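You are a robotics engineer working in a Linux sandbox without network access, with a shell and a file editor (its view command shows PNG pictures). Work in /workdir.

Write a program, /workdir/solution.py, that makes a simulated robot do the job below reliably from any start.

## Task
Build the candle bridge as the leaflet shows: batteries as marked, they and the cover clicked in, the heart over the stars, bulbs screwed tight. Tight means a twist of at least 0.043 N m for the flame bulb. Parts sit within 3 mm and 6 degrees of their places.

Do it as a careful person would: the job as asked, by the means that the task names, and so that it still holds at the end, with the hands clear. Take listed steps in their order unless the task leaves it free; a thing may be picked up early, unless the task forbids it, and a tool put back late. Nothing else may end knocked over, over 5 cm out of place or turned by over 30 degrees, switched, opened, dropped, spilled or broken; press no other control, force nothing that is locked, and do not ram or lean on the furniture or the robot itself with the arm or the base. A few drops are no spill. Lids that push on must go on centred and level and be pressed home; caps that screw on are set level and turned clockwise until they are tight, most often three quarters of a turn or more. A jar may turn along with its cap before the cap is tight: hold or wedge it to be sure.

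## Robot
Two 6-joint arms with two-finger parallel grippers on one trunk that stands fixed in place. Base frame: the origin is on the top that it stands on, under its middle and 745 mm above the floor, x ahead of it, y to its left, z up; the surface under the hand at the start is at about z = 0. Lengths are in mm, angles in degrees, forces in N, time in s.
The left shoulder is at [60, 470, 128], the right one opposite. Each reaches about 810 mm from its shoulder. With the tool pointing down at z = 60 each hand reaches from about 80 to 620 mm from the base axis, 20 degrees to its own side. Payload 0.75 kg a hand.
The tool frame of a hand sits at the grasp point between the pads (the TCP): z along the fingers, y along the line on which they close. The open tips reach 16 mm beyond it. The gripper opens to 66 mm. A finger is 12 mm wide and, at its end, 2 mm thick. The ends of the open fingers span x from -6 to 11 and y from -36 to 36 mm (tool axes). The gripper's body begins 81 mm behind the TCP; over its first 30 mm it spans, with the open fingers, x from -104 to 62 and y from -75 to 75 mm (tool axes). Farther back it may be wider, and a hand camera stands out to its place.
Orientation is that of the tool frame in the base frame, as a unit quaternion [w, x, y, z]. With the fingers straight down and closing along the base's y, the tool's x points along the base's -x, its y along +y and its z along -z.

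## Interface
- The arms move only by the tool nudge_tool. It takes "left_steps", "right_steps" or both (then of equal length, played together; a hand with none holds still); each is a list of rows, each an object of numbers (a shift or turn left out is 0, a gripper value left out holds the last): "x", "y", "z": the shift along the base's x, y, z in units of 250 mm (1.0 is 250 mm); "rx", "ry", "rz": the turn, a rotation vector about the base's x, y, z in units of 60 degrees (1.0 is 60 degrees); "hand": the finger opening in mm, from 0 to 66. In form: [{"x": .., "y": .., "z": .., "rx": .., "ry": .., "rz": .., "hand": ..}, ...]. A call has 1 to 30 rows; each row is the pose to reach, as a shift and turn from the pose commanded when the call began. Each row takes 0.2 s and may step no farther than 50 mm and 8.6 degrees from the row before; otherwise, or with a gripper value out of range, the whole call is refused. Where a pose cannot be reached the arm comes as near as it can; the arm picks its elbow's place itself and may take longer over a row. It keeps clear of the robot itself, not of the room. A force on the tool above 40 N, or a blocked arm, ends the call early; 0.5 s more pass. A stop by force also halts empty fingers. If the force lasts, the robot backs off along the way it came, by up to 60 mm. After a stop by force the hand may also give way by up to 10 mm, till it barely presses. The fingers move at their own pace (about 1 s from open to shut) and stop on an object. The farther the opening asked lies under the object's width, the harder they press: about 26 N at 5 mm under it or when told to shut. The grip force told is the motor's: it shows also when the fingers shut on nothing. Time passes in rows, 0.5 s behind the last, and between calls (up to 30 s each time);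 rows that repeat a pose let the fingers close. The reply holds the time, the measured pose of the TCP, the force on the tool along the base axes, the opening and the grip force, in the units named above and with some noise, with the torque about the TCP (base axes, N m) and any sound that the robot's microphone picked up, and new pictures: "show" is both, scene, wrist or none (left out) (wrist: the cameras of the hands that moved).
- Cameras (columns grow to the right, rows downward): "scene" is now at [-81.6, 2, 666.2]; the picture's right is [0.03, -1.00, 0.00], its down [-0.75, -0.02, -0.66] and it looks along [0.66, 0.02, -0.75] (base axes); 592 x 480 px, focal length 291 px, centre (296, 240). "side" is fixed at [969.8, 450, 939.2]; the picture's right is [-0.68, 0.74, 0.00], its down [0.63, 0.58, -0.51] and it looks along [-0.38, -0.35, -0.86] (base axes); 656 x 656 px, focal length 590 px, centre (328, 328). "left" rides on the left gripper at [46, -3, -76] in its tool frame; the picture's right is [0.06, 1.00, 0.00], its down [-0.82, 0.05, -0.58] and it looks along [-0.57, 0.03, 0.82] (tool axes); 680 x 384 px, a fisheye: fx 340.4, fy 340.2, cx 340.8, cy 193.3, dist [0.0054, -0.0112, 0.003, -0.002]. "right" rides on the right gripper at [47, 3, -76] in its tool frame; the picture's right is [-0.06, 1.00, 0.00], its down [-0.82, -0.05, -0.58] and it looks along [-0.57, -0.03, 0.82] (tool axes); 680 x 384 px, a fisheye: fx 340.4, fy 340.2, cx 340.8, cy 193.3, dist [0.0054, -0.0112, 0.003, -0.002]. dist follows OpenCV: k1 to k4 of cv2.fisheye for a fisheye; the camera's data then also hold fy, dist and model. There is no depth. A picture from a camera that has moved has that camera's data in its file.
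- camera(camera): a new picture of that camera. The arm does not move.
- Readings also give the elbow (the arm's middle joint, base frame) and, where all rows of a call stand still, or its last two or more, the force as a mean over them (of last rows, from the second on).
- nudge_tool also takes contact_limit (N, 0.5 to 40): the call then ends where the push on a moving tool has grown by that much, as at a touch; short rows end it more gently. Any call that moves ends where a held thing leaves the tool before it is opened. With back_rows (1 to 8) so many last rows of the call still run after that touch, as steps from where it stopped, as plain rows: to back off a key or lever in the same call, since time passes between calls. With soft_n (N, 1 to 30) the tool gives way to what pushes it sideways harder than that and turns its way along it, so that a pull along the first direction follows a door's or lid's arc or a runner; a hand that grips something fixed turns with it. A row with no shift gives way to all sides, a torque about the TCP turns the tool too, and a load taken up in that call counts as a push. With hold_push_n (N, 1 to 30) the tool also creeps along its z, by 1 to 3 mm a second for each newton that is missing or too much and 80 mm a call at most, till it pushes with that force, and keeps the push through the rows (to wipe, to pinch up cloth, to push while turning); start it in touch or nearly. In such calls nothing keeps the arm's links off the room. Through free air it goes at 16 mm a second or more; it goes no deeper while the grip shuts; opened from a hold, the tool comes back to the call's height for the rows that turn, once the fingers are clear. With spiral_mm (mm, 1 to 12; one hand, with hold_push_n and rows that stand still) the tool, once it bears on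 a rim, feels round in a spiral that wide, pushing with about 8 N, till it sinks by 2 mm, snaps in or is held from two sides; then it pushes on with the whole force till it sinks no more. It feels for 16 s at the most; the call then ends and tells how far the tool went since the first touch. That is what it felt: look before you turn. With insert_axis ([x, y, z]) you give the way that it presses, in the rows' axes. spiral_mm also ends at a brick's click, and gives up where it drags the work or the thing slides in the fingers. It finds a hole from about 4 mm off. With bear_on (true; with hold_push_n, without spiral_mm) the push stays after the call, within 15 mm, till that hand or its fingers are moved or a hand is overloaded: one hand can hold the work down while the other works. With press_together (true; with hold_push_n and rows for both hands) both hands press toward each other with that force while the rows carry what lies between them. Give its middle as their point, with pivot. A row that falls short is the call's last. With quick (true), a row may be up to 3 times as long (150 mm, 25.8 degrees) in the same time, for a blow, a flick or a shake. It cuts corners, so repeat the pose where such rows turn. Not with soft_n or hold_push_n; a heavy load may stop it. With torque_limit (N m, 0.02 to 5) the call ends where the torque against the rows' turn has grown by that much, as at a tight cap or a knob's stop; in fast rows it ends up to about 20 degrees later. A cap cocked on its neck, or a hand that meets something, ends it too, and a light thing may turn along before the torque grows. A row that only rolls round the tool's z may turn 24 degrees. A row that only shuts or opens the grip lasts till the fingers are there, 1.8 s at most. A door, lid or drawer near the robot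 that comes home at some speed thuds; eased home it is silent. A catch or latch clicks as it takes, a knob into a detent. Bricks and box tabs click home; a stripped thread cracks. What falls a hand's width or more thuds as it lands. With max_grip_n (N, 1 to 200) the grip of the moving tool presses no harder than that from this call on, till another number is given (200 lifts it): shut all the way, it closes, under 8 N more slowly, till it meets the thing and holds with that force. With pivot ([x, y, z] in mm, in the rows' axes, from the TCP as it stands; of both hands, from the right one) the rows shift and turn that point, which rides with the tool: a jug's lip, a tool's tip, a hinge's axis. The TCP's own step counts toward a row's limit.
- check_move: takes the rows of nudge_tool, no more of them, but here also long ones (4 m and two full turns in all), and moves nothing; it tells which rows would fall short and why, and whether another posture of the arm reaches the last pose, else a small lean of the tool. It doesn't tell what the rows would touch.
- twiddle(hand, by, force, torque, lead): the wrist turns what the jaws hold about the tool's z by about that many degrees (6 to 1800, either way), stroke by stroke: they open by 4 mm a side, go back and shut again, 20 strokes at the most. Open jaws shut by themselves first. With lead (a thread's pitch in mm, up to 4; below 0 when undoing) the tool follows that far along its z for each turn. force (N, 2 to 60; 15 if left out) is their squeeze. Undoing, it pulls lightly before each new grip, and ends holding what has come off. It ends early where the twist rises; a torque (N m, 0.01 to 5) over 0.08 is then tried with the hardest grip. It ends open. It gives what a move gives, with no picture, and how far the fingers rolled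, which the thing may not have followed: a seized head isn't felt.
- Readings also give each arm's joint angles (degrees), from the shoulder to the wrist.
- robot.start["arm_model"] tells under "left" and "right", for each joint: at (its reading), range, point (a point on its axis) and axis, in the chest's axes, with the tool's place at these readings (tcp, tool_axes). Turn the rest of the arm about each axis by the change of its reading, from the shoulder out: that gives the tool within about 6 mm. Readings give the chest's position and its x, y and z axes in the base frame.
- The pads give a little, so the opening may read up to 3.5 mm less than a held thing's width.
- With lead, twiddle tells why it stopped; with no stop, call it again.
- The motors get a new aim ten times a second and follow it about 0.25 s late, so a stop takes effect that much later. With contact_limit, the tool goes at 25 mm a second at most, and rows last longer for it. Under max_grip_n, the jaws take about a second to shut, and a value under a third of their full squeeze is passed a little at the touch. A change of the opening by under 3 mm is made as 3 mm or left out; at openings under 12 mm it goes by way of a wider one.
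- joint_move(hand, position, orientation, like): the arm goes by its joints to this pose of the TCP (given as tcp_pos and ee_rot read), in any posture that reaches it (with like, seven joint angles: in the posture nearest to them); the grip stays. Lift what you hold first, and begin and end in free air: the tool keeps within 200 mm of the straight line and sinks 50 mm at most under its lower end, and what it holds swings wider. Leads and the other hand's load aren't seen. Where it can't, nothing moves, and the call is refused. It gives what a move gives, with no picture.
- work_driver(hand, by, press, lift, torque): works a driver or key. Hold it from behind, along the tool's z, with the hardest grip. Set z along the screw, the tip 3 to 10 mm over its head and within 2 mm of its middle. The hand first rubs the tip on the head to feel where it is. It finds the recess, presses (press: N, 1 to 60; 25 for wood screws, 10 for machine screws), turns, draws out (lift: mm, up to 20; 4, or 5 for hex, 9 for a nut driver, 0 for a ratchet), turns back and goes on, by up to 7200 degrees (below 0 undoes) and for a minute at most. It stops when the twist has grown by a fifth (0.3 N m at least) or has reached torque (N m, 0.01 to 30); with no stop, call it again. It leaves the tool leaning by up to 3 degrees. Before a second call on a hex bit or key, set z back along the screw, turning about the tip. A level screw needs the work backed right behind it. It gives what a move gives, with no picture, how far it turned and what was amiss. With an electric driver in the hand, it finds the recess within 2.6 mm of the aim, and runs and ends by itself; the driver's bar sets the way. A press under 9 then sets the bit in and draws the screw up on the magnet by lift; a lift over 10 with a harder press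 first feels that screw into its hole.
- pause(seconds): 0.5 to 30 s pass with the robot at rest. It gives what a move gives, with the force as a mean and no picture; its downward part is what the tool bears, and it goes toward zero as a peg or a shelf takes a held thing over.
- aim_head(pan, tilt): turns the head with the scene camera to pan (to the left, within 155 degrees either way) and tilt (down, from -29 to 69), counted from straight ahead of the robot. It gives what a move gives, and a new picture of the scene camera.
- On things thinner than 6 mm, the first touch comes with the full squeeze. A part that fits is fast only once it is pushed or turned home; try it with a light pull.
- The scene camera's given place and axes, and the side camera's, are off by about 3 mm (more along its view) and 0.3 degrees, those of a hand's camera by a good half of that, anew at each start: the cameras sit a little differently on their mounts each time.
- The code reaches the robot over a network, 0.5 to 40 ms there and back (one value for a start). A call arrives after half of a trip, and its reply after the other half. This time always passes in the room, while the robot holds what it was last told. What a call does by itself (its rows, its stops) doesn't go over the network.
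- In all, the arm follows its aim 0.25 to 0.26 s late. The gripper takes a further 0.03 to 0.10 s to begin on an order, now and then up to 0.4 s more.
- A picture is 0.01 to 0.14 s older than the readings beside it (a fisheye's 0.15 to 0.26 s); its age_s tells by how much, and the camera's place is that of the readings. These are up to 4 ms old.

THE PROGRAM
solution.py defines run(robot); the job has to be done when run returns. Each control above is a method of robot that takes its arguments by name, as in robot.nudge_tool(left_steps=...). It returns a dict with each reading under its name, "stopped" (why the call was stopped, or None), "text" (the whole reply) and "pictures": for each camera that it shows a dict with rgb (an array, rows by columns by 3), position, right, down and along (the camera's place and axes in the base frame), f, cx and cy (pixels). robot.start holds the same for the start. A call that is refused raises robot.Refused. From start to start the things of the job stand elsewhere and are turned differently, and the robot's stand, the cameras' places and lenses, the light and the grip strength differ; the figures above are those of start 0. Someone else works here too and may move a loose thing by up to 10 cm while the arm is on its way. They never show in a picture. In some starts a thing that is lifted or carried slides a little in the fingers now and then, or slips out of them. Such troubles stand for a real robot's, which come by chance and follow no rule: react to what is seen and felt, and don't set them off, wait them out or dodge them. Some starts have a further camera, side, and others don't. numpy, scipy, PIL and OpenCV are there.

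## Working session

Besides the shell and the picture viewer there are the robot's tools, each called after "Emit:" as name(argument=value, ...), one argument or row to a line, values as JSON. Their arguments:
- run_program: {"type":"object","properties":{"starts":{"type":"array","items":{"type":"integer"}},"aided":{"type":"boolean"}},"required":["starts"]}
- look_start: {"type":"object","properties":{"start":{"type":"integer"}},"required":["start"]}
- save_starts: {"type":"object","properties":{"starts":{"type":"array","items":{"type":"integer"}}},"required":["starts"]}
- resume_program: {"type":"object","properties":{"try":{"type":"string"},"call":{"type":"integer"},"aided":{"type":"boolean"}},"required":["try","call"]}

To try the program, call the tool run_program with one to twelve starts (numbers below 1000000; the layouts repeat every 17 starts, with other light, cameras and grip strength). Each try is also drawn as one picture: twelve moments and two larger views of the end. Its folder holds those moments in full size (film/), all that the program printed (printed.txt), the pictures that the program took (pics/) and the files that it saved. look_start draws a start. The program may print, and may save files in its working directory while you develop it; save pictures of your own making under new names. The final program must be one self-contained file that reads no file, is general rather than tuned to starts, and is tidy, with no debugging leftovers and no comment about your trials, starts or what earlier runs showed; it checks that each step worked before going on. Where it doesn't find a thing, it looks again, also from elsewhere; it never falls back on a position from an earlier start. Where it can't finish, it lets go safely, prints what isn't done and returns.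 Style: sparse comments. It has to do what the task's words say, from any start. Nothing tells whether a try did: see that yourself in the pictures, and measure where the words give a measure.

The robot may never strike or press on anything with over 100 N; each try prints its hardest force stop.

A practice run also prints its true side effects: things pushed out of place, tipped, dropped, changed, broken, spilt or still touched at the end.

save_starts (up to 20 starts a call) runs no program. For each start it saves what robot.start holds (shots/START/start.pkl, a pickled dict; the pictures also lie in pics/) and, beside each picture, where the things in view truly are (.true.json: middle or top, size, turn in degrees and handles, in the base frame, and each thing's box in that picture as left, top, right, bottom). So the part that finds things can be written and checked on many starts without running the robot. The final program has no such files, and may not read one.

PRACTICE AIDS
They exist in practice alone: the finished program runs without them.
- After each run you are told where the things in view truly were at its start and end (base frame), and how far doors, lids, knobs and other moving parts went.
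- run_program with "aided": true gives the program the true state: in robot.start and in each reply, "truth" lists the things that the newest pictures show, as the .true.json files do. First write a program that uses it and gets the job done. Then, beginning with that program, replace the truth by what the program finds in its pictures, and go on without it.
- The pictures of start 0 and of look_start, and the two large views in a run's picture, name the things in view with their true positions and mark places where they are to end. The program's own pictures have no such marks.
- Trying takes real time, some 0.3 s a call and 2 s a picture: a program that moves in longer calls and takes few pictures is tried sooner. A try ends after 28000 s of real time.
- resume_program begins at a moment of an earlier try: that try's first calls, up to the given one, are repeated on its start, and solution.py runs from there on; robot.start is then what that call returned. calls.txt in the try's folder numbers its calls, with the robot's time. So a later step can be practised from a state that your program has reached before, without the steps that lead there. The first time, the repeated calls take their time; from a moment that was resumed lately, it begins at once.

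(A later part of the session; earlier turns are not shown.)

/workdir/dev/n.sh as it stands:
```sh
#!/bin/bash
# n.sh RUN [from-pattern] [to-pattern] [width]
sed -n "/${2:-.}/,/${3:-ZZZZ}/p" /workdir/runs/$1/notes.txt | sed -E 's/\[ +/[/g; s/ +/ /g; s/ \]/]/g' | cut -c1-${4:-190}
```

```bash
cd /workdir && dev/n.sh 031_start39 "STEP arch" "STEP ring 5" 150 | head -90
```

```text
STEP arch
198 choose overlook<locate [-176.8 0. 0.]
200 travel<overlook<locate miss [-0.2 -1. -1.5] r [486.9 -347.3 282.3] F [10.3 3.7 1.5] tq -0.01 open 30.0 
201 fingers 66.0 r [486.3 -347.7 283.3] F [14.8 4.6 6.3] tq 0.03 open 66.0 
202 fit 50 fit<sight<locate 282/295 sc 0.35 moved [-2.5 -2.8 0. -0. -0. 0.2] cam [0.5 -0.3 -2. 0.3 0.5 0.]
206 travel<face<face_heart miss [-0.8 1.3 2.9] r [456.2 -268.7 176.3] F [1.4 1. 3.8] tq 0.05 open 66.0 
207 fit 51 fit<sight<need 394/435 sc 0.35 moved [0.7 1. 0. -0. -0. 0.1] cam [0.1 -0.5 -0.4 0.2 0.4 0.]
207 CONTRAST face_heart<fit_arch 0.95
207 choose posture<fit_arch {'spin': 0, 'tilt': 18}
211 travel<grasp<fit_arch miss [0.6 -0.5 0.6] r [505.2 -347.5 170.] F [1.5 0.5 4.2] tq -0.03 open 66.0 
212 fit 52 fit<sight<need 106/117 sc 0.47 moved [-0.1 -1.1 0. 0. 0. 0.2] cam [-0.1 0.3 -0.5 -0.1 -0.2 -0.1]
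213 fingers 44 r [504.2 -347.3 165.6] F [-6.9 -1.9 -0.5] tq -0.04 open 43.9 
220 settle True [0.2 0.7 0.9 0. -0.2 -0.1] r [504.7 -347.4 170.3] F [5.7 1.3 1.4] tq 0.01 open 43.9 
221 glide<go<grasp miss [0.8 -0.5 -1.9] r [492.7 -349.4 128.5] F [17.4 4.5 1.3] tq -0.01 open 43.9 
225 settle True [-0.3 0.2 -0.5 0.1 0.1 0.3] r [490.3 -348.7 126.1] F [3.2 1.1 -0.2] tq 0.01 open 43.9 
226 fingers 0 r [490.3 -348.7 126.2] F [-1.9 -0.6 -0.5] tq -0.01 open 23.8 
227 glide<go<fit_arch miss [0.3 0. -2.6] r [490.6 -348.7 155.6] F [3.7 1.1 -8.2] tq -0.04 open 23.8 held [488. -348.9 52.] 
228 fit 53 fit<sight<need 319/372 sc 0.38 moved [-0.3 -0. -0.1 0. -0. -0.2] cam [0.3 0. 0.4 -0.2 -0. -0.]
229 STOPPED stopped in row 4 (right hand): the held thing left the tool; the commanded pose is now the measured one [8.9, 2.3, 2.7]
230 TROUBLE send<follow<travel<bring the arch slipped out
232 fingers 29.8 r [496.1 -347. 227.6] F [-0.1 0.2 -3.1] tq -0.01 open 29.5 
234 glide<withdraw<recover miss [2.1 -0.3 -1.1] r [507.6 -344.6 248.1] F [-2.1 -0.7 -1.6] tq -0.03 open 29.5 
234 choose overlook<locate [-176. 0. 0.]
235 travel<overlook<locate miss [0.1 -0.5 0.3] r [496.4 -345.8 284.1] F [18.2 5.1 9.3] tq 0.00 open 29.5 
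236 fingers 66.0 r [496.3 -345.8 284.2] F [16. 4.7 7.5] tq 0.03 open 65.5 
237 fit 54 fit<sight<locate 209/295 sc 0.58 moved [-10.4 -1. 0. -0. 0. -0.7] cam [0.1 -0.1 -0.8 0.2 -0.2 0.]
241 travel<face<face_heart miss [1. 1.9 3.2] r [459.4 -265.2 176.5] F [2. 1.9 3.8] tq 0.00 open 65.5 
242 fit 55 fit<sight<need 196/428 sc 0.45 moved [4.6 1.4 0. 0. 0. 0.6] cam [-0.9 -0.6 -1.9 0.1 0.2 -0.2]
242 CONTRAST face_heart<fit_arch 0.14
242 choose posture<fit_arch {'spin': 0, 'tilt': 18}
244 travel<grasp<fit_arch miss [-0.8 -0.6 2.3] r [475.5 -346.6 171.7] F [-0.4 0.2 3.4] tq -0.05 open 65.5 
245 fit 56 fit<sight<need 40/131 sc 0.48 moved [3.9 -1.4 0. 0. 0. 0.6] cam [-1.2 0.3 -0.5 -0.1 0. -0.1]
245 TROUBLE need<grasp<fit_arch<drive the arch is not where it was
247 choose overlook<locate [3.9 0. 0.]
248 travel<overlook<locate miss [0.2 -0.5 2.7] r [495.8 -345.2 286.7] F [-14.3 -4.6 -9.5] tq 0.04 open 65.5 
249 fit 57 fit<sight<locate 177/296 sc 0.53 moved [6.8 0.8 0. 0. 0. -0.6] cam [-0.2 0.1 -0.8 -0.1 0. 0.]
249 choose overlook<search [16.1 8. 0.]
250 travel<overlook<search miss [1.1 0.3 -1.3] r [478.2 -349.2 334.7] F [16.2 4.6 10.7] tq -0.03 open 65.5 
251 fit 58 recognise<search<locate 188/256 sc 0.54 moved [-7.2 0.4 0.2 0. -0. -0.4] cam [0.3 0.2 -0.9 -0.2 0.1 -0.]
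251 fit 59 recognise<search<locate 175/255 sc 0.50 moved [-50.9 -2.4 0.1 0. -0. -0.7] cam [0.9 0.1 -0.8 -0.1 -0.1 -0.]
251 fit 60 recognise<search<locate 166/349 sc 0.61 moved [-44.8 -3.1 -0.2 0. 0. 0.5] cam [0.4 0.4 0.9 -0.3 -0.5 -0.]
251 fit 61 recognise<search<locate 156/356 sc 0.54 moved [-21.2 2.3 -0.1 0. 0. -0.3] cam [0.2 0.2 0.7 -0.2 -0.2 -0.]
251 choose overlook<locate [3.9 0. 0.]
252 travel<overlook<locate miss [0. 0.6 1.6] r [500.4 -343.6 285.6] F [-15.1 -4.2 -9.7] tq 0.01 open 65.5 
253 fit 62 fit<sight<need 200/296 sc 0.54 moved [0.5 0.3 0. 0. -0. -0.2] cam [0.2 0. -1.7 -0. 0.2 0.]
254 travel<face<face_heart miss [0.7 1.5 3.] r [469.1 -263.6 176.5] F [10.6 7. 3.] tq 0.03 open 65.5 
255 fit 63 fit<sight<need 187/405 sc 0.44 moved [-3.8 -0.4 0. 0. -0. 0.8] cam [0.8 -0. -1.3 0.1 -0.1 -0.]
255 CONTRAST face_heart<fit_arch 0.23
255 choose posture<fit_arch {'spin': 180, 'tilt': -16}
257 travel<grasp<fit_arch miss [-2.3 -0.5 0.5] r [511.8 -343.6 169.3] F [-4.1 -0.8 1.2] tq 0.00 open 65.5 
258 fit 64 fit<sight<need 87/257 sc 0.58 moved [3.9 0.1 0. -0. 0. -1.] cam [-0.8 -0. -1.2 0. -0. 0.1]
258 TROUBLE need<grasp<fit_arch<drive the arch is not where it was
261 travel<park<search miss [-1.7 0.3 -0.6] l [308.3 507.9 299.4] F [7.2 0.7 3.9] tq -0.05 open 65.8 
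262 travel<park<search miss [-0.4 -0.7 2.3] r [309.6 -508.3 302.3] F [7.8 -0.5 6.2] tq -0.01 open 65.5 
263 fit 65 spot<search<drive 451/472 sc 0.43 moved [1.7 -2.5 0. 0. 0. 1.7]
263 choose overlook<locate [-176. 0. 0.]
266 travel<overlook<locate miss [-1.3 0.1 2.2] r [490.9 -344.6 286.3] F [-10.8 -3.5 -6.1] tq -0.02 open 65.5 
267 fit 66 fit<sight<locate 214/297 sc 0.56 moved [-5.1 -2. 0. 0. 0. -0.8] cam [-0.1 0.1 -1.1 -0. -0.2 0.]
271 travel<face<face_heart miss [-1.2 2.1 -0.5] r [458.2 -265.3 173.2] F [2.6 1.5 3.5] tq -0.02 open 65.5 
272 fit 67 fit<sight<need 176/408 sc 0.48 moved [3.6 1.6 0. -0. 0. 0.8] cam [-0.7 -0.4 -0.5 0.1 -0. -0.2]
272 TROUBLE need<face_heart<fit_arch<drive the arch is not where it was
274 choose overlook<locate [-176.7 0. 0.]
278 travel<overlook<locate miss [0.2 0.1 2.3] r [487.2 -346.5 286.5] F [-12.6 -3.5 -8.2] tq -0.08 open 65.5 
279 fit 68 fit<sight<locate 220/296 sc 0.54 moved [0.6 0.4 0. 0. 0. 0.1] cam [-0.4 0. -1.3 -0. -0.3 0.]
283 travel<face<face_heart miss [0.9 2.4 2.1] r [460.8 -264.6 175.9] F [-0.7 -0.4 1.] tq 0.01 open 65.5 
284 fit 69 fit<sight<need 394/422 sc 0.36 moved [2.8 1.3 0.2 0. 0. 0.3] cam [-0.8 -0.9 -9.8 0.2 0.5 -0.]
284 CONTRAST face_heart<fit_arch 0.96
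284 choose posture<fit_arch {'spin': 0, 'tilt': 20}
288 travel<grasp<fit_arch miss [0.3 -1.1 5.8] r [512. -344.8 175.5] F [-8.4 -2.3 -0.5] tq 0.04 open 65.5 
289 fit 70 fit<sight<need 46/133 sc 0.51 moved [-4.5 -1.7 0. 0. -0. 0.3] cam [0.9 0.3 -1.2 -0. -0.1 -0.1]
289 TROUBLE need<grasp<fit_arch<drive the arch is not where it was
291 choose overlook<locate [-176.4 0. 0.]
292 travel<overlook<locate miss [-0.7 -0.1 0.8] r [489.7 -345.2 285.7] F [14.2 3.8 6.5] tq 0.04 open 65.5 
293 fit 71 fit<sight<locate 229/296 sc 0.46 moved [-0.5 -0.6 0.1 -0. 0. -0.2] cam [-0.4 -0. -2.7 0.1 -0.4 0.]
297 travel<face<face_heart miss [-1.1 2.1 2.1] r [460.9 -264.3 176.6] F [13.3 8.8 2.6] tq 0.01 open 65.5 
298 fit 72 fit<sight<need 406/427 sc 0.37 moved [0.3 0.5 0.2 0. -0. 0.3] cam [-0.1 -0.4 -7.9 0.1 0.4 0.]
298 CONTRAST face_heart<fit_arch 0.97
298 choose posture<fit_arch {'spin': 0, 'tilt': 20}
302 travel<grasp<fit_arch miss [0.5 -0.6 7.2] r [512. -344.4 177.5] F [1.7 0.6 4.3] tq -0.01 open 65.5 
303 fit 73 fit<sight<need 105/121 sc 0.54 moved [0.3 -0.5 0.2 0. -0. -0.2] cam [0.3 0.5 -6.8 -0.3 -0.1 -0.]
304 fingers 44 r [512.4 -344.4 169.9] F [2.4 0.6 4.2] tq 0.06 open 43.7 
304 settle True [0.7 0. -0.8 -0.4 -0.7 0.1] r [512.4 -344.4 169.9] F [2.4 0.6 4.2] tq 0.06 open 43.7 
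305 glide<go<grasp miss [0. 0.8 -1.3] r [497.8 -344.5 130.9] F [20. 5. 1.9] tq -0.05 open 43.7 
307 settle True [0.3 0.1 1. 0.1 0. -0.1] r [496.7 -345.3 129.4] F [-7. -2. -4.2] tq 0.03 open 43.7 
308 fingers 0 r [497.8 -344.9 129.1] F [9.5 2.9 1.2] tq -0.03 open 23.8 
309 glide<go<fit_arch miss [0.2 -0.5 3.3] r [497.9 -345.4 164.4] F [-11.5 -3.2 -7.6] tq 0.02 open 23.8 held [493.9 -345.5 59.8] 
310 travel<face<observe miss [0.9 -0.2 2.1] l [380.7 238.9 187.] F [-7.8 5. -2.3] tq 0.04 open 65.8 
311 fit 74 fit<sight<need 340/408 sc 0.38 moved [-3.4 -1. 0. -0. 0. 0.5] cam [0.2 -0. 0.2 0.1 -0.1 0.]
314 travel<bring<fit_arch miss [-0.4 0.3 2.8] r [323.6 43.9 179.9] F [1.1 0.7 1.7] tq 0.01 open 23.8 held [323.9 48.9 75.4] 
315 fit 75 fit<watch<align 184/241 sc 0.45 moved [-0.4 0.8 -0. 0. 0. 0.] cam [0.3 -0.6 0.4 -0.1 -0.1 0.]
```

```bash
cd /workdir && ls && wc -l src/*
```

```text
__pycache__
dev
old
pics
runs
shots
solution.py
src
start0
tmp
  122 src/10_geom.py
  283 src/20_shapes.py
  204 src/30_view.py
   55 src/35_find.py
  308 src/40_arm.py
  156 src/45_bench.py
  196 src/50_job.py
  572 src/60_steps.py
 1896 total
```

```bash
cd /workdir && cat src/10_geom* src/20_shapes* src/30_view*
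```

```text
"""Builds the advent candle bridge: batteries, cover, arch, drip rings, sleeves, bulbs.

Parts are located by fitting their edges in the hand cameras. The same fits calibrate each arm, whose
readings are off by degrees. Lengths are in mm and angles in degrees; poses are 4x4 matrices.
"""
from functools import partial

import cv2
import numpy as np
from scipy.ndimage import gaussian_filter1d
from scipy.spatial import ConvexHull
from scipy.spatial.transform import Rotation

X, Y, Z = np.eye(3)
RAD = np.pi / 180


class Trouble(Exception):
    """A step went wrong in a way that calls for a fresh look."""


# ---------------------------------------------------------------- geometry

def unit(v):
    return v / (np.linalg.norm(v, axis=-1, keepdims=True) + 1e-12)


def norm(v):
    return float(np.linalg.norm(v))


def wrap(angle):
    return (angle + 180) % 360 - 180


def heading(v):
    return np.degrees(np.arctan2(v[1], v[0]))


def angle_between(a, b):
    return np.degrees(np.arccos(np.clip(unit(a) @ unit(b), -1, 1)))


def at(x=0., y=0., z=0.):
    T = np.eye(4)
    T[:3, 3] = x, y, z
    return T


def turn(vector):
    T = np.eye(4)
    T[:3, :3] = cv2.Rodrigues(np.asarray(vector, float) * RAD)[0]
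    return T


def flat(x, y, z, yaw):
    return at(x, y, z) @ turn(Z * yaw)


def pos(T):
    return T[:3, 3].copy()


def yaw_of(T):
    return heading(T[:3, 0])


def lean_of(T):
    return angle_between(T[:3, 2], Z)


def rotvec(T):
    return Rotation.from_matrix(T[:3, :3]).as_rotvec(degrees=True)


def inv(T):
    return np.linalg.inv(T)


def carry(T, points):
    return np.asarray(points, float) @ T[:3, :3].T + T[:3, 3]


def shifted(T, shift):
    return at(*shift) @ T


def up(T, height):
    return shifted(T, Z * height)


def level(T):
    return flat(*pos(T), yaw_of(T))


def upright(T):
    """T turned the shortest way that makes its z vertical."""
    return twisted(T, np.r_[0, 0, 0, unit(np.cross(T[:3, 2], Z)) * lean_of(T)])


def twisted(T, twist, about=None):
    """T turned by twist[3:] about a point (its own origin by default), then shifted by twist[:3]."""
    about = pos(T) if about is None else about
    return at(*(about + twist[:3])) @ turn(twist[3:]) @ at(*-about) @ T


def twist_between(A, B):
    return np.r_[pos(B) - pos(A), rotvec(B @ inv(A))]


def lever(r):
    """Maps a twist about a point to the same twist about the point r further on."""
    A = np.eye(6)
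    A[:3, 3:] = np.cross(np.eye(3), r).T * RAD
    return A


def downward(yaw, tilt=0., toward=None):
    """Fingers down with the camera facing yaw; the tips are swung out by tilt toward a heading."""
    toward = yaw if toward is None else toward
    return turn(Z * toward) @ turn(-Y * tilt) @ turn(Z * (yaw - toward)) @ turn(Y * 180)


# ---------------------------------------------------------------- part models

# An edge is sought as a rise, from outside to inside, of one of these mixes of log R, G, B, or as any change.
MIXES = np.array([[1, -1, 0], [.33, .33, .33], [-.33, -.33, -.33], [-.6, 0, .6], [.6, 0, -.6], [-1.2, 1.2, 0],
                  [1, -2, 1], [0, 0, .8], [0, 0, 0]], np.float32)
RED, LIGHT, DARK, BLUE, GOLD, GREEN, GREY, PALE, ANY = range(len(MIXES))


def spokes(axis, n):
    u = unit(np.cross(axis, X if abs(axis[0]) < .9 else Y))
    t = np.arange(n)[:, None] * 2 * np.pi / n
    return np.cos(t) * u + np.sin(t) * np.cross(axis, u)


class Shape:
    """Visible edges and occluding convex solids of a rigid thing."""

    def __init__(self):
        self.sharp, self.round, self.solids, self.corners = [], [], [], []

    def solid(self, points):
        self.solids.append(np.unique(ConvexHull(points).equations.round(5), axis=0))
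        self.corners.append(np.array(points, float))
        return self

    def box(self, low, high):
        return self.solid([(x, y, z) for x in (low[0], high[0]) for y in (low[1], high[1]) for z in (low[2], high[2])])

    def edge(self, a, b, face, side, kind, crease=None, gap=4.):
        """An edge of the face with normal `face`; `side` is the normal of the face beyond it."""
        a, b = np.array(a, float), np.array(b, float)
        n = max(2, int(norm(b - a) / gap))
        points = a + (np.arange(n)[:, None] + .7) / (n + .4) * (b - a)
        self._add(points, unit(b - a), face, side, kind, crease)
        return self

    def _add(self, points, along, face, side, kind, crease):
        columns = [np.broadcast_to(v, points.shape) for v in (points, along, face, side)]
        kinds = np.tile([-1 if k is None else k for k in (kind, crease)], (len(points), 1))
        self.sharp.append(np.hstack(columns + [kinds]))

    def outline(self, corners, face, kind, crease=None, gap=4., hole=False, skip=()):
        corners = np.array(corners, float)
        area = np.cross(corners, np.roll(corners, -1, 0)).sum(0) @ face
        for i, (a, b) in enumerate(zip(corners, np.roll(corners, -1, 0))):
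            if i not in skip:
                side = unit(np.cross(b - a, face)) * np.sign(area) * (-1 if hole else 1)
                self.edge(a, b, face, side, kind, crease, gap)
        return self

    def circle(self, centre, radius, face, kind, crease=None, hole=False, n=28):
        out = spokes(face, n)
        self._add(np.array(centre) + radius * out, np.cross(face, out), face, -out if hole else out, kind, crease)
        return self

    def foot(self, centre, radius, axis, kind, n=28):
        """The far rim of a cylinder, seen past its wall."""
        out = spokes(axis, n)
        self._add(np.array(centre) + radius * out, np.cross(axis, out), out, -axis, kind, None)
        return self

    def bulges(self, profile, kind, n=40):
        """The rims at which an upright body of revolution bends."""
        out = spokes(Z, n)
        for (a, ra), (b, rb), (c, rc) in zip(profile, profile[1:], profile[2:]):
            below, above = unit(out * (b - a) + Z * (ra - rb)), unit(out * (c - b) + Z * (rb - rc))
            self._add(Z * b + rb * out, np.cross(Z, out), above, below, kind, None)
        return self

    def turned(self, origin, axis, profile, kind, gap=3., solid=True):
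        """The silhouette of a body of revolution; profile lists (height, radius)."""
        h, r = np.array(profile, float).T
        if kind is not None:
            n = max(2, int((h[-1] - h[0]) / gap))
            s = h[0] + (np.arange(n) + .6) / (n + .2) * (h[-1] - h[0])
            slope = (np.interp(s + .5, h, r) - np.interp(s - .5, h, r))
            self.round.append(np.c_[np.array(origin) + s[:, None] * axis, np.tile(axis, (n, 1)),
                                    np.interp(s, h, r), slope, np.full(n, kind)])
        if solid:
            out, few = spokes(axis, 12), slice(None, None, max(1, len(h) // 4))
            self.solid(np.vstack([np.array(origin) + a * axis + b * out for a, b in zip(h[few], r[few])]))
        return self

    def block(self, low, high, kind, crease=None, gap=4., solid=True):
        (a, b, c), (d, e, f) = low, high
        top = np.array([(a, b, f), (d, b, f), (d, e, f), (a, e, f)], float)
        self.outline(top, Z, kind, crease, gap)
        for i, normal in enumerate((-Y, X, Y, -X)):
            p, q, down = top[i], top[(i + 1) % 4], Z * (c - f)
            self.outline([p, q, q + down, p + down], normal, kind, gap=gap, skip=(0,))
        return self.box(low, high) if solid else self

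    def add(self, other, T=np.eye(4), edges=True):
        R = T[:3, :3]
        for s in other.sharp if edges else ():
            self.sharp.append(np.c_[carry(T, s[:, :3]), (s[:, 3:12].reshape(-1, 3) @ R.T).reshape(-1, 9), s[:, 12:]])
        for s in other.round if edges else ():
            self.round.append(np.c_[carry(T, s[:, :3]), s[:, 3:6] @ R.T, s[:, 6:]])
        self.solids += [s @ inv(T) for s in other.solids]
        self.corners += [carry(T, c) for c in other.corners]
        return self

    def gap(self, points):
        """How far each point lies outside the solids."""
        planes = np.vstack(self.solids)
        firsts = np.cumsum([0] + [len(s) for s in self.solids[:-1]])
        return np.maximum.reduceat(points @ planes[:, :3].T + planes[:, 3], firsts, axis=-1).min(-1)

    def hides(self, eye, points, spare=1.5, grow=0.):
        ray = points - eye
        end = 1 - spare / np.linalg.norm(ray, axis=1)
        hidden = np.zeros(len(points), bool)
        for planes in self.solids:
            rate = ray @ planes[:, :3].T
            t = -(planes[:, :3] @ eye + planes[:, 3] - grow) / np.where(abs(rate) < 1e-9, 1e-9, rate)
            enter = np.where(rate < 0, t, 0).max(1)
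            hidden |= enter < np.minimum(np.where(rate >= 0, t, np.inf).min(1), end)
        return hidden

    def edges(self, eye):
        """Points on visible edges, the outward normals of their planes of sight, and their kinds."""
        found = []
        if self.sharp:
            s = np.vstack(self.sharp)
            p, along, face, side = s[:, 0:3], s[:, 3:6], s[:, 6:9], s[:, 9:12]
            sight = unit(eye - p)
            facing = (side * sight).sum(1)
            kind = np.where(facing > 0, s[:, 13], s[:, 12])
            kind = np.where((facing > 0) & (facing < .04) & (s[:, 12] != s[:, 13]), -1, kind)
            out = unit(np.cross(sight, along))
            across = np.cross(along, face)
            out *= np.sign((out * across).sum(1) * (across * side).sum(1))[:, None]
            found.append(np.c_[p, out, kind][((face * sight).sum(1) > .08) & (kind >= 0)])
        if self.round:
            s = np.vstack(self.round)
            centre, axis, r, slope = s[:, 0:3], s[:, 3:6], s[:, 6], s[:, 7]
            height = ((eye - centre) * axis).sum(1)
            radial = eye - centre - height[:, None] * axis
            c = (r + slope * height) / (np.linalg.norm(radial, axis=1) + 1e-9)
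            for sign in (1, -1):
                out = (c[:, None] * unit(radial)
                       + sign * np.sqrt(np.clip(1 - c * c, 0, 1))[:, None] * np.cross(axis, unit(radial)))
                found.append(np.c_[centre + r[:, None] * out, unit(out - slope[:, None] * axis), s[:, 8]][abs(c) < .97])
        e = np.vstack(found)
        e = e[~self.hides(eye, e[:, :3], grow=-.4)]
        return e[:, :3], e[:, 3:6], e[:, 6].astype(int)


def rectangle(x, length, width, z):
    return [(x + a * length / 2, b * width / 2, z) for a, b in ((-1, -1), (1, -1), (1, 1), (-1, 1))]


PLINTH_TOP, SEAT_Z, SEATS = 42., 21., (-61., 0., 61.)
POSTS, STEPS, POST_TALL, TENON = (-120., -60., 0., 60., 120.), (34., 69., 104., 69., 34.), 70.3, 17.6
ARCH_Z, RING_FLOOR, BELLY, LOOSE_DEPTH, TIGHT_DEPTH = 42.5, 3.1, 22., 6., 9.6
TRAY_Z, TRAY_LONG, TRAY_WIDE, TRAY_RIM = 4., 340., 250., 14.
SHEET = np.array([(0., -210, 0), (0, 210, 0), (-148, 210, 257), (-148, -210, 257)])
FLAME = [(10, 6), (13, 7.6), (17, 9.5), (22, 9.7), (27, 9.4), (33, 7.65), (39, 5.8), (45, 3.25), (50, .95)]


def plinth_shape(marks=(0, 0, 0)):
    """Origin under its middle; the stars face -y. Each seat's mark has its plus end toward the given heading."""
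    s = Shape().block((-168, -38, 0), (168, 38, PLINTH_TOP), RED, LIGHT, 6, solid=False)
    for low, high in (((-168, -38), (168, -28.2)), ((-168, 28.2), (168, 38)),
                      ((-168, -38), (-92.2, 38)), ((92.2, -38), (168, 38))):
        s.box((*low, 0), (*high, PLINTH_TOP))
    for x in (-135, 135):
        s.outline(rectangle(x, 31, 19, PLINTH_TOP), Z, LIGHT, LIGHT, 3, hole=True)
    s.outline(rectangle(0, 184.4, 56.4, PLINTH_TOP), Z, RED, LIGHT, 4, hole=True)
    mark = Shape().outline(rectangle(-6.2, 32.6, 20.4, 0), Z, BLUE, BLUE, 4, skip=(1, 3))
    mark.edge((10.1, -9, 0), (10.1, 9, 0), Z, X, BLUE, BLUE, 3)
    for x, way in zip(SEATS, marks):
        s.add(mark, flat(x, 0, 8.2, way))
    for x in (-91.5, -30.5, 30.5, 91.5):
        s.box((x - 5.5, -9, 8), (x + 5.5, 9, 27))
    return s


def ring_shape():
    s = Shape().turned((0, 0, 0), Z, [(0, 18), (12, 18)], GOLD, solid=False).foot((0, 0, 0), 18, Z, GOLD)
    s.circle((0, 0, 12), 18.05, Z, GOLD, LIGHT, n=36).circle((0, 0, 12), 15.75, Z, ANY, ANY, hole=True, n=32)
    s.circle((0, 0, RING_FLOOR), 7.3, Z, ANY, ANY, hole=True, n=20)
    for k in range(12):
        s.solid(carry(turn(Z * 30 * k), [(r, g * r * .27, z) for r in (15.5, 17.4) for g in (-1, 1) for z in (0, 12)]))
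    return s


def sleeve_shape(kind=PALE, crease=LIGHT):
    s = Shape().turned((0, 0, 0), Z, [(0, 10.9), (65, 10.9)], kind).foot((0, 0, 0), 10.9, Z, PALE, 24)
    return s.circle((0, 0, 65), 10.9, Z, kind, crease).circle((0, 0, 65), 7.3, Z, crease, crease, hole=True)


def bulb_shape():
    """Origin under its screw base."""
    return Shape().turned((0, 0, 0), Z, FLAME, GOLD, gap=1.2).bulges(FLAME, GOLD)


def cell_shape():
    """Origin in its middle, x toward the white plus end."""
    s = Shape().turned((0, 0, 0), X, [(-23.5, 13), (10, 13)], BLUE, gap=2., solid=False)
    s.turned((0, 0, 0), X, [(12, 13), (22, 13)], LIGHT, gap=2., solid=False)
    s.foot((-24.5, 0, 0), 12.5, X, BLUE).foot((11, 0, 0), 13, -X, BLUE).foot((22.8, 0, 0), 12.5, -X, LIGHT)
    return s.turned((0, 0, 0), X, [(-24.5, 13), (22.8, 13)], None)


def cover_shape(kind=GREY):
    """Origin under the middle of its plate."""
    s = Shape().outline(rectangle(0, 190, 60, 2.8), Z, kind, kind, gap=3).box((-95, -30, -4), (95, 30, 3))
    return s.block((-17.5, -5.4, 3), (17.5, 5.4, 16.5), ANY, gap=3)


def post_shape():
    s = Shape().turned((0, 0, 0), Z, [(0, 6.5), (POST_TALL, 6.5)], None)
    s.turned((0, 0, 0), Z, [(1, 6.5), (58, 6.5)], ANY, solid=False).foot((0, 0, 0), 6.5, Z, DARK, 12)
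    s.turned((0, 0, 0), Z, [(60, 6.5), (69.5, 6.5)], ANY, solid=False).foot((0, 0, 58.9), 6.5, Z, GOLD, 14)
    return s.circle((0, 0, POST_TALL), 4.65, Z, LIGHT, LIGHT, hole=True, n=24)


def arch_shape():
    """Origin between the shoulders of its tenons; the heart faces -y."""
    s = Shape()
    half = [(0, 67.3), (113.3, 0), (154.8, 0), (154.8, 34), (90, 34), (90, 69), (30, 69), (30, 104)]
    profile = half + [(-x, z) for x, z in half[:0:-1]]
    for y in (-11.85, 11.85):
        s.outline([(x, y, z) for x, z in profile], Y * np.sign(y), ANY, ANY, gap=5)
    for (x, long), z in zip(((-122.4, 64.8), (-60, 60), (0, 60), (60, 60), (122.4, 64.8)), STEPS):
        s.outline(rectangle(x, long, 23.7, z), Z, ANY, gap=5, skip=(3,) if x > 0 else (1,) if x < 0 else ())
    for sign in (-1, 1):
        for piece in ([(0, 67.3), (30, 49.5), (30, 104), (0, 104)], [(30, 49.5), (90, 13.8), (90, 69), (30, 69)],
                      [(90, 13.8), (113.3, 0), (154.8, 0), (154.8, 34), (90, 34)]):
            s.solid([(sign * x, y, z) for x, z in piece for y in (-11.85, 11.85)])
        s.block((sign * 135 - 15.1, -9, -TENON), (sign * 135 + 15.1, 9, 0), ANY, gap=2)
    for x, z in zip(POSTS, STEPS):
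        s.add(post_shape(), at(x, 0, z))
    return s


def tray_shape():
    s = Shape()
    for axis, along, a, b in ((X, Y, TRAY_LONG / 2, TRAY_WIDE / 2), (Y, X, TRAY_WIDE / 2, TRAY_LONG / 2)):
        for out in (axis, -axis):
            ends = [out * a + along * (b - 20) * k for k in (-1, 1)]
            wall = unit(out - .35 * Z)
            s.edge(ends[0] + Z * TRAY_RIM, ends[1] + Z * TRAY_RIM, Z, wall, GREEN, gap=6)
            s.edge(ends[0] - 5 * out, ends[1] - 5 * out, wall, -Z, GREEN, gap=6)
            s.solid([end - out * k + Z * z for end in ends for k, z in ((6, 0), (9, 0), (1, TRAY_RIM), (5, TRAY_RIM))])
    return s


def leaflet_shape():
    """Origin in the middle of the sheet's foot, which faces x."""
    normal = unit(np.array([257., 0, 148]))
    s = Shape().outline(SHEET, normal, PALE, gap=10).outline(SHEET, -normal, PALE, gap=10)
    s.outline(rectangle(-95, 188, 420, 1), Z, BLUE, BLUE, gap=8, skip=(1,))
    return s.solid(np.vstack([SHEET, SHEET - 2 * normal]))


def upper_arm_shape():
    """Origin at the shoulder, z along the link."""
    return Shape().solid([(x, sign * y, z) for sign in (-1, 1) for x, y, z in (
        (-22, 20, -15), (22, 20, -15), (-22, 47, 262), (-22, 47, 325), (82, 47, 272), (82, 47, 325))])


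def finger_shape(opening):
    """The fingers in the tool frame."""
    s = Shape()
    rows = [(17.5, -3, 8, -.1, 3.3), (-20, -18, 14, 3.5, 25.8), (-38, -29, 20, 3.6, 27), (-50, -34, 30, 4.5, 28),
            (-70, -37, 30, 6, 28)]
    for sign in (-1, 1):
        for pair in zip(rows, rows[1:]):
            s.solid([(x, sign * (opening / 2 + y), z) for z, *xy in pair for x in xy[:2] for y in xy[2:]])
    return s


def fingertip_shape(opening):
    s = Shape()
    for sign in (-1, 1):
        a, b, c, d, e = (np.array([(-2.37, .43, 17.12), (7.51, .43, 17.12), (-15.54, 4.05, -20), (7.51, 3.18, 17.12),
                                   (13.41, 25.31, -20)]) + Y * opening / 2) * (1, sign, 1)
        s.edge(a, b, -sign * Y, Z, DARK, gap=1.).edge(a, c, -sign * Y, -X, DARK, gap=2.)
        s.edge(d, e, X, sign * Y, DARK, gap=2.)
    return s

# ---------------------------------------------------------------- pictures and fitting

class View:
    """A picture with the pose of its camera and whatever blocks its sight."""

    def __init__(self, picture):
        self.rgb = picture['rgb'].astype(np.float32)
        u, _, v = np.linalg.svd(np.c_[picture['right'], picture['down'], picture['along']])
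        self.pose = at(*picture['position'])
        self.pose[:3, :3] = u @ v
        self.f = np.array([picture['f'], picture.get('fy', picture['f'])])
        self.centre = np.array([picture['cx'], picture['cy']]) - .5
        self.dist = picture.get('dist')
        self.log = np.log(cv2.GaussianBlur(self.rgb, (0, 0), .8) + 12)
        self.blocker = Shape()
        self.doubt = np.zeros((6, 0))
        self._slopes = {}

    def _bend(self, t):
        return t * (1 + t * t * np.polyval(self.dist[::-1], t * t))

    def pixels(self, q):
        if self.dist is None:
            return q[..., :2] / np.maximum(q[..., 2:], 1e-3) * self.f + self.centre
        r = np.hypot(q[..., 0], q[..., 1]) + 1e-9
        t = np.minimum(np.arctan2(r, q[..., 2]), 1.5)
        return q[..., :2] * (self._bend(t) / r)[..., None] * self.f + self.centre

    def project(self, points):
        return self.pixels(carry(inv(self.pose), points))

    def mm_per_px(self, q):
        return np.linalg.norm(q, axis=-1) / self.f[0]

    def rays(self, uv):
        m = (np.asarray(uv, float) - self.centre) / self.f
        r = np.linalg.norm(m, axis=-1, keepdims=True) + 1e-9
        t = np.arctan(r) if self.dist is None else r
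        for _ in range(0 if self.dist is None else 4):
            t = t + r - self._bend(t)
        return np.concatenate([m / r * np.sin(t), np.cos(t)], -1) @ self.pose[:3, :3].T

    def on_level(self, uv, z):
        d = self.rays(uv)
        return pos(self.pose) + d * (z - self.pose[2, 3]) / np.minimum(d[..., 2:], -.02)

    def inside(self, uv, rim=4):
        h, w = self.rgb.shape[:2]
        ok = (uv[..., 0] > rim) & (uv[..., 0] < w - 1 - rim) & (uv[..., 1] > rim) & (uv[..., 1] < h - 1 - rim)
        return ok if self.dist is None else ok & (np.linalg.norm(uv - self.centre, axis=-1) < 355)

    def clear(self, q):
        """Which points (camera frame) the picture can show."""
        return self.inside(self.pixels(q)) & ~self.blocker.hides(np.zeros(3), q, spare=0, grow=1.2)

    def slopes(self, blur):
        if blur not in self._slopes:
            smooth = cv2.GaussianBlur(self.log, (0, 0), blur)
            self._slopes[blur] = [np.gradient(smooth, axis=a) * 2.5 * np.hypot(blur, 1.3) for a in (1, 0)]
        return self._slopes[blur]

    def sample(self, image, uv):
        uv = uv.astype(np.float32)
        return cv2.remap(image, uv[..., 0], uv[..., 1], cv2.INTER_LINEAR, borderMode=cv2.BORDER_REPLICATE)


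class Fit:
    """Fits a shape to a view. The columns of `slack` are the one-sigma twists that its pose may take."""

    def __init__(self, view, shape, pose, slack, camera=True, search=True):
        self.view, self.shape, self.prior = view, shape, pose
        self.doubt = view.doubt if camera else np.zeros((6, 0))
        self.k = self.doubt.shape[1]
        self.slack = slack
        self.basis = np.c_[-lever(pos(pose) - pos(view.pose)) @ self.doubt, slack]
        self.z = np.zeros(self.basis.shape[1])
        self.information = np.zeros((len(self.z),) * 2)
        self.seen = self.matched = 0
        self.scatter = np.inf
        best = None
        for z in self._starts() if search else [self.z]:
            self.z = z
            for reach in (7, 5, 3.5, 2.5, 2.5):
                self._refine(reach)
            merit = self.matched - .4 * self.seen - self.z @ self.z
            if best is None or merit > best[0]:
                best = merit, self.z, self.information, self.seen, self.matched, self.scatter
        _, self.z, self.information, self.seen, self.matched, self.scatter = best
        self.camera, self.pose = self._poses(self.z)
        self.share = self.matched / max(self.seen, 1)

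    def _poses(self, z):
        return (twisted(self.view.pose, self.doubt @ z[:self.k]), twisted(self.prior, self.slack @ z[self.k:]))

    def _edges(self, z, everywhere=False):
        camera, pose = self._poses(z)
        T = inv(camera) @ pose
        p, out, kind = self.shape.edges(pos(inv(T)))
        q, out = carry(T, p), out @ T[:3, :3].T
        keep = self.view.inside(self.view.pixels(q), -30) if everywhere else self.view.clear(q)
        q, out, kind = q[keep], out[keep], kind[keep]
        R = camera[:3, :3]
        arm = (q - pos(T)) @ R.T
        basis = np.c_[-lever(pos(pose) - pos(camera)) @ self.doubt, self.slack]
        moves = basis[None, :3] + np.cross(basis[3:].T[None] * RAD, arm[:, None]).transpose(0, 2, 1)
        return q, out, kind, np.einsum('ji,njk->nik', R, moves)

    def _starts(self):
        """Promising poses from a random search over the prior, narrowed in rounds."""
        view, rng = self.view, np.random.default_rng(0)
        q, out, kind, moves = self._edges(self.z, everywhere=True)
        if len(q) < 6:
            return [self.z]
        pick = rng.permutation(len(q))[:220]
        q, out, kind, moves = q[pick], out[pick], kind[pick], moves[pick]
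        uv, mix = view.pixels(q), MIXES[np.where(kind == ANY, LIGHT, kind)]
        normal = unit(view.pixels(q + .2 * out) - uv)
        grid = np.stack(np.meshgrid(np.arange(0, view.rgb.shape[1], 4.), np.arange(0, view.rgb.shape[0], 4.)), -1)
        rays = view.rays(grid.reshape(-1, 2)) @ view.pose[:3, :3]
        usable = view.clear(rays * np.median(np.linalg.norm(q, axis=1))).reshape(grid.shape[:2]).astype(np.float32)
        sensitivity = (view.pixels(q[:, None] + .02 * moves.transpose(0, 2, 1)) - uv[:, None]) / .02
        gain, axes = np.linalg.eigh(np.einsum('nia,nja->ij', sensitivity, sensitivity) / len(q))
        gain = np.sqrt(np.maximum(gain, 1e-9))
        if gain.max() < 1.5:
            return [self.z]

        def score(zs, blur):
            p = view.pixels(q + np.einsum('nik,sk->sni', moves, zs))
            gx, gy = (np.einsum('snc,nc->sn', view.sample(g, p), mix) for g in view.slopes(blur))
            rise = -(gx * normal[:, 0] + gy * normal[:, 1])
            rise = np.where(kind == ANY, abs(rise), rise)
            rise = np.clip((rise - .6 * abs(gx * normal[:, 1] - gy * normal[:, 0])) / .3, 0, 1)
            ok = view.sample(usable, p / 4) * view.inside(p)
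            return (rise * ok + .25 * (1 - ok)).mean(1) - .004 * (zs * zs).sum(1)

        live = gain > .7
        zs = (rng.normal(size=(int(np.clip(60 * gain.max(), 300, 3000)), len(gain))) * 1.3 * live) @ axes.T
        starts = zs[:0]
        for blur, step in ((5., 7.), (5., 5.), (3., 3.5), (3., 2.5), (1.5, 2.), (1.5, 0.)):
            if blur > gain.max() and step:
                continue
            order = np.argsort(-score(zs, blur))
            starts = []
            for z in zs[order[:400]]:
                if len(starts) < 12 and all(norm((z - s) @ axes * gain) > 3 + step for s in starts):
                    starts.append(z)
            noise = rng.normal(size=(70 * len(starts), len(gain))) * np.minimum(step / gain, .8) * live
            zs = np.vstack([starts, np.repeat(starts, 70, 0) + noise @ axes.T])
        return starts[:3]

    def _offsets(self, q, out, kind, reach):
        """How far out (px) the picture's edge lies from each model point, and how sure that is."""
        view = self.view
        t = np.arange(-reach - 4, reach + 4.1, .5)
        uv = view.pixels(q[:, None] + out[:, None] * (view.mm_per_px(q)[:, None] * t)[..., None])
        slope = -gaussian_filter1d(view.sample(view.log, uv), 1.5, axis=1, order=1) * 8
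        rise = np.where(kind[:, None] == ANY, .5 * np.linalg.norm(slope, axis=2),
                        np.einsum('ntc,nc->nt', slope, MIXES[kind]))
        peak = (rise[:, 8:-8] >= rise[:, 7:-9]) & (rise[:, 8:-8] >= rise[:, 9:-7])
        merit = np.minimum(rise[:, 8:-8], .5) * peak * np.exp(-.5 * (t[8:-8] / reach) ** 2)
        rows, i = np.arange(len(q)), merit.argmax(1) + 8
        strength = np.where(merit.max(1) > 0, rise[rows, i], 0)

        # The edge lies where the colour changes fastest between the colours on its two sides.
        colour = view.sample(view.rgb, uv)
        change = unit(colour[rows, i + 5] - colour[rows, i - 5])
        steep = gaussian_filter1d(np.einsum('ntc,nc->nt', colour, change), 2., order=1)
        i = i - 3 + steep[rows[:, None], i[:, None] + np.arange(-3, 4)].argmax(1)
        a, b, c = steep[rows, i - 1], steep[rows, i], steep[rows, i + 1]
        offset = t[i] + .25 * np.clip((a - c) / np.minimum(a - 2 * b + c, -1e-6), -1, 1)
        return offset, np.clip((strength - .05) / .1, 0, 1)

    def _refine(self, reach):
        q, out, kind, moves = self._edges(self.z)
        self.seen, self.matched = len(q), 0
        if len(q) < 4:
            return
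        offset, sure = self._offsets(q, out, kind, reach)
        J = np.einsum('ni,nik->nk', out, moves) / self.view.mm_per_px(q)[:, None]
        step, spread = np.zeros(len(self.z)), reach / 4
        for _ in range(6):
            miss = offset - J @ step
            weight = sure / (1 + (miss / spread) ** 2) ** 2 / (1.5 * spread) ** 2
            self.information = J.T @ (weight[:, None] * J)
            step = np.linalg.solve(self.information + np.eye(len(step)), J.T @ (weight * offset) - self.z)
        self.z = self.z + step
        miss = abs(offset - J @ step)
        good = (sure > .3) & (miss < 1.2)
        self.matched = int(good.sum())
        self.scatter = float(np.sqrt(np.mean(miss[good] ** 2))) if good.any() else np.inf

    def spread(self):
        """The one-sigma twists that remain of the pose as the camera sees it."""
        return self.basis @ np.linalg.cholesky(np.linalg.inv(self.information + np.eye(len(self.z))))

    def good(self, share=.55, count=20):
        return self.share >= share and self.matched >= count


def slack(shift=0., rise=0., tilt=0., spin=0.):
    """Twists for a thing that stands on a level surface."""
    return np.diag([shift, shift, rise, tilt, tilt, spin])
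```

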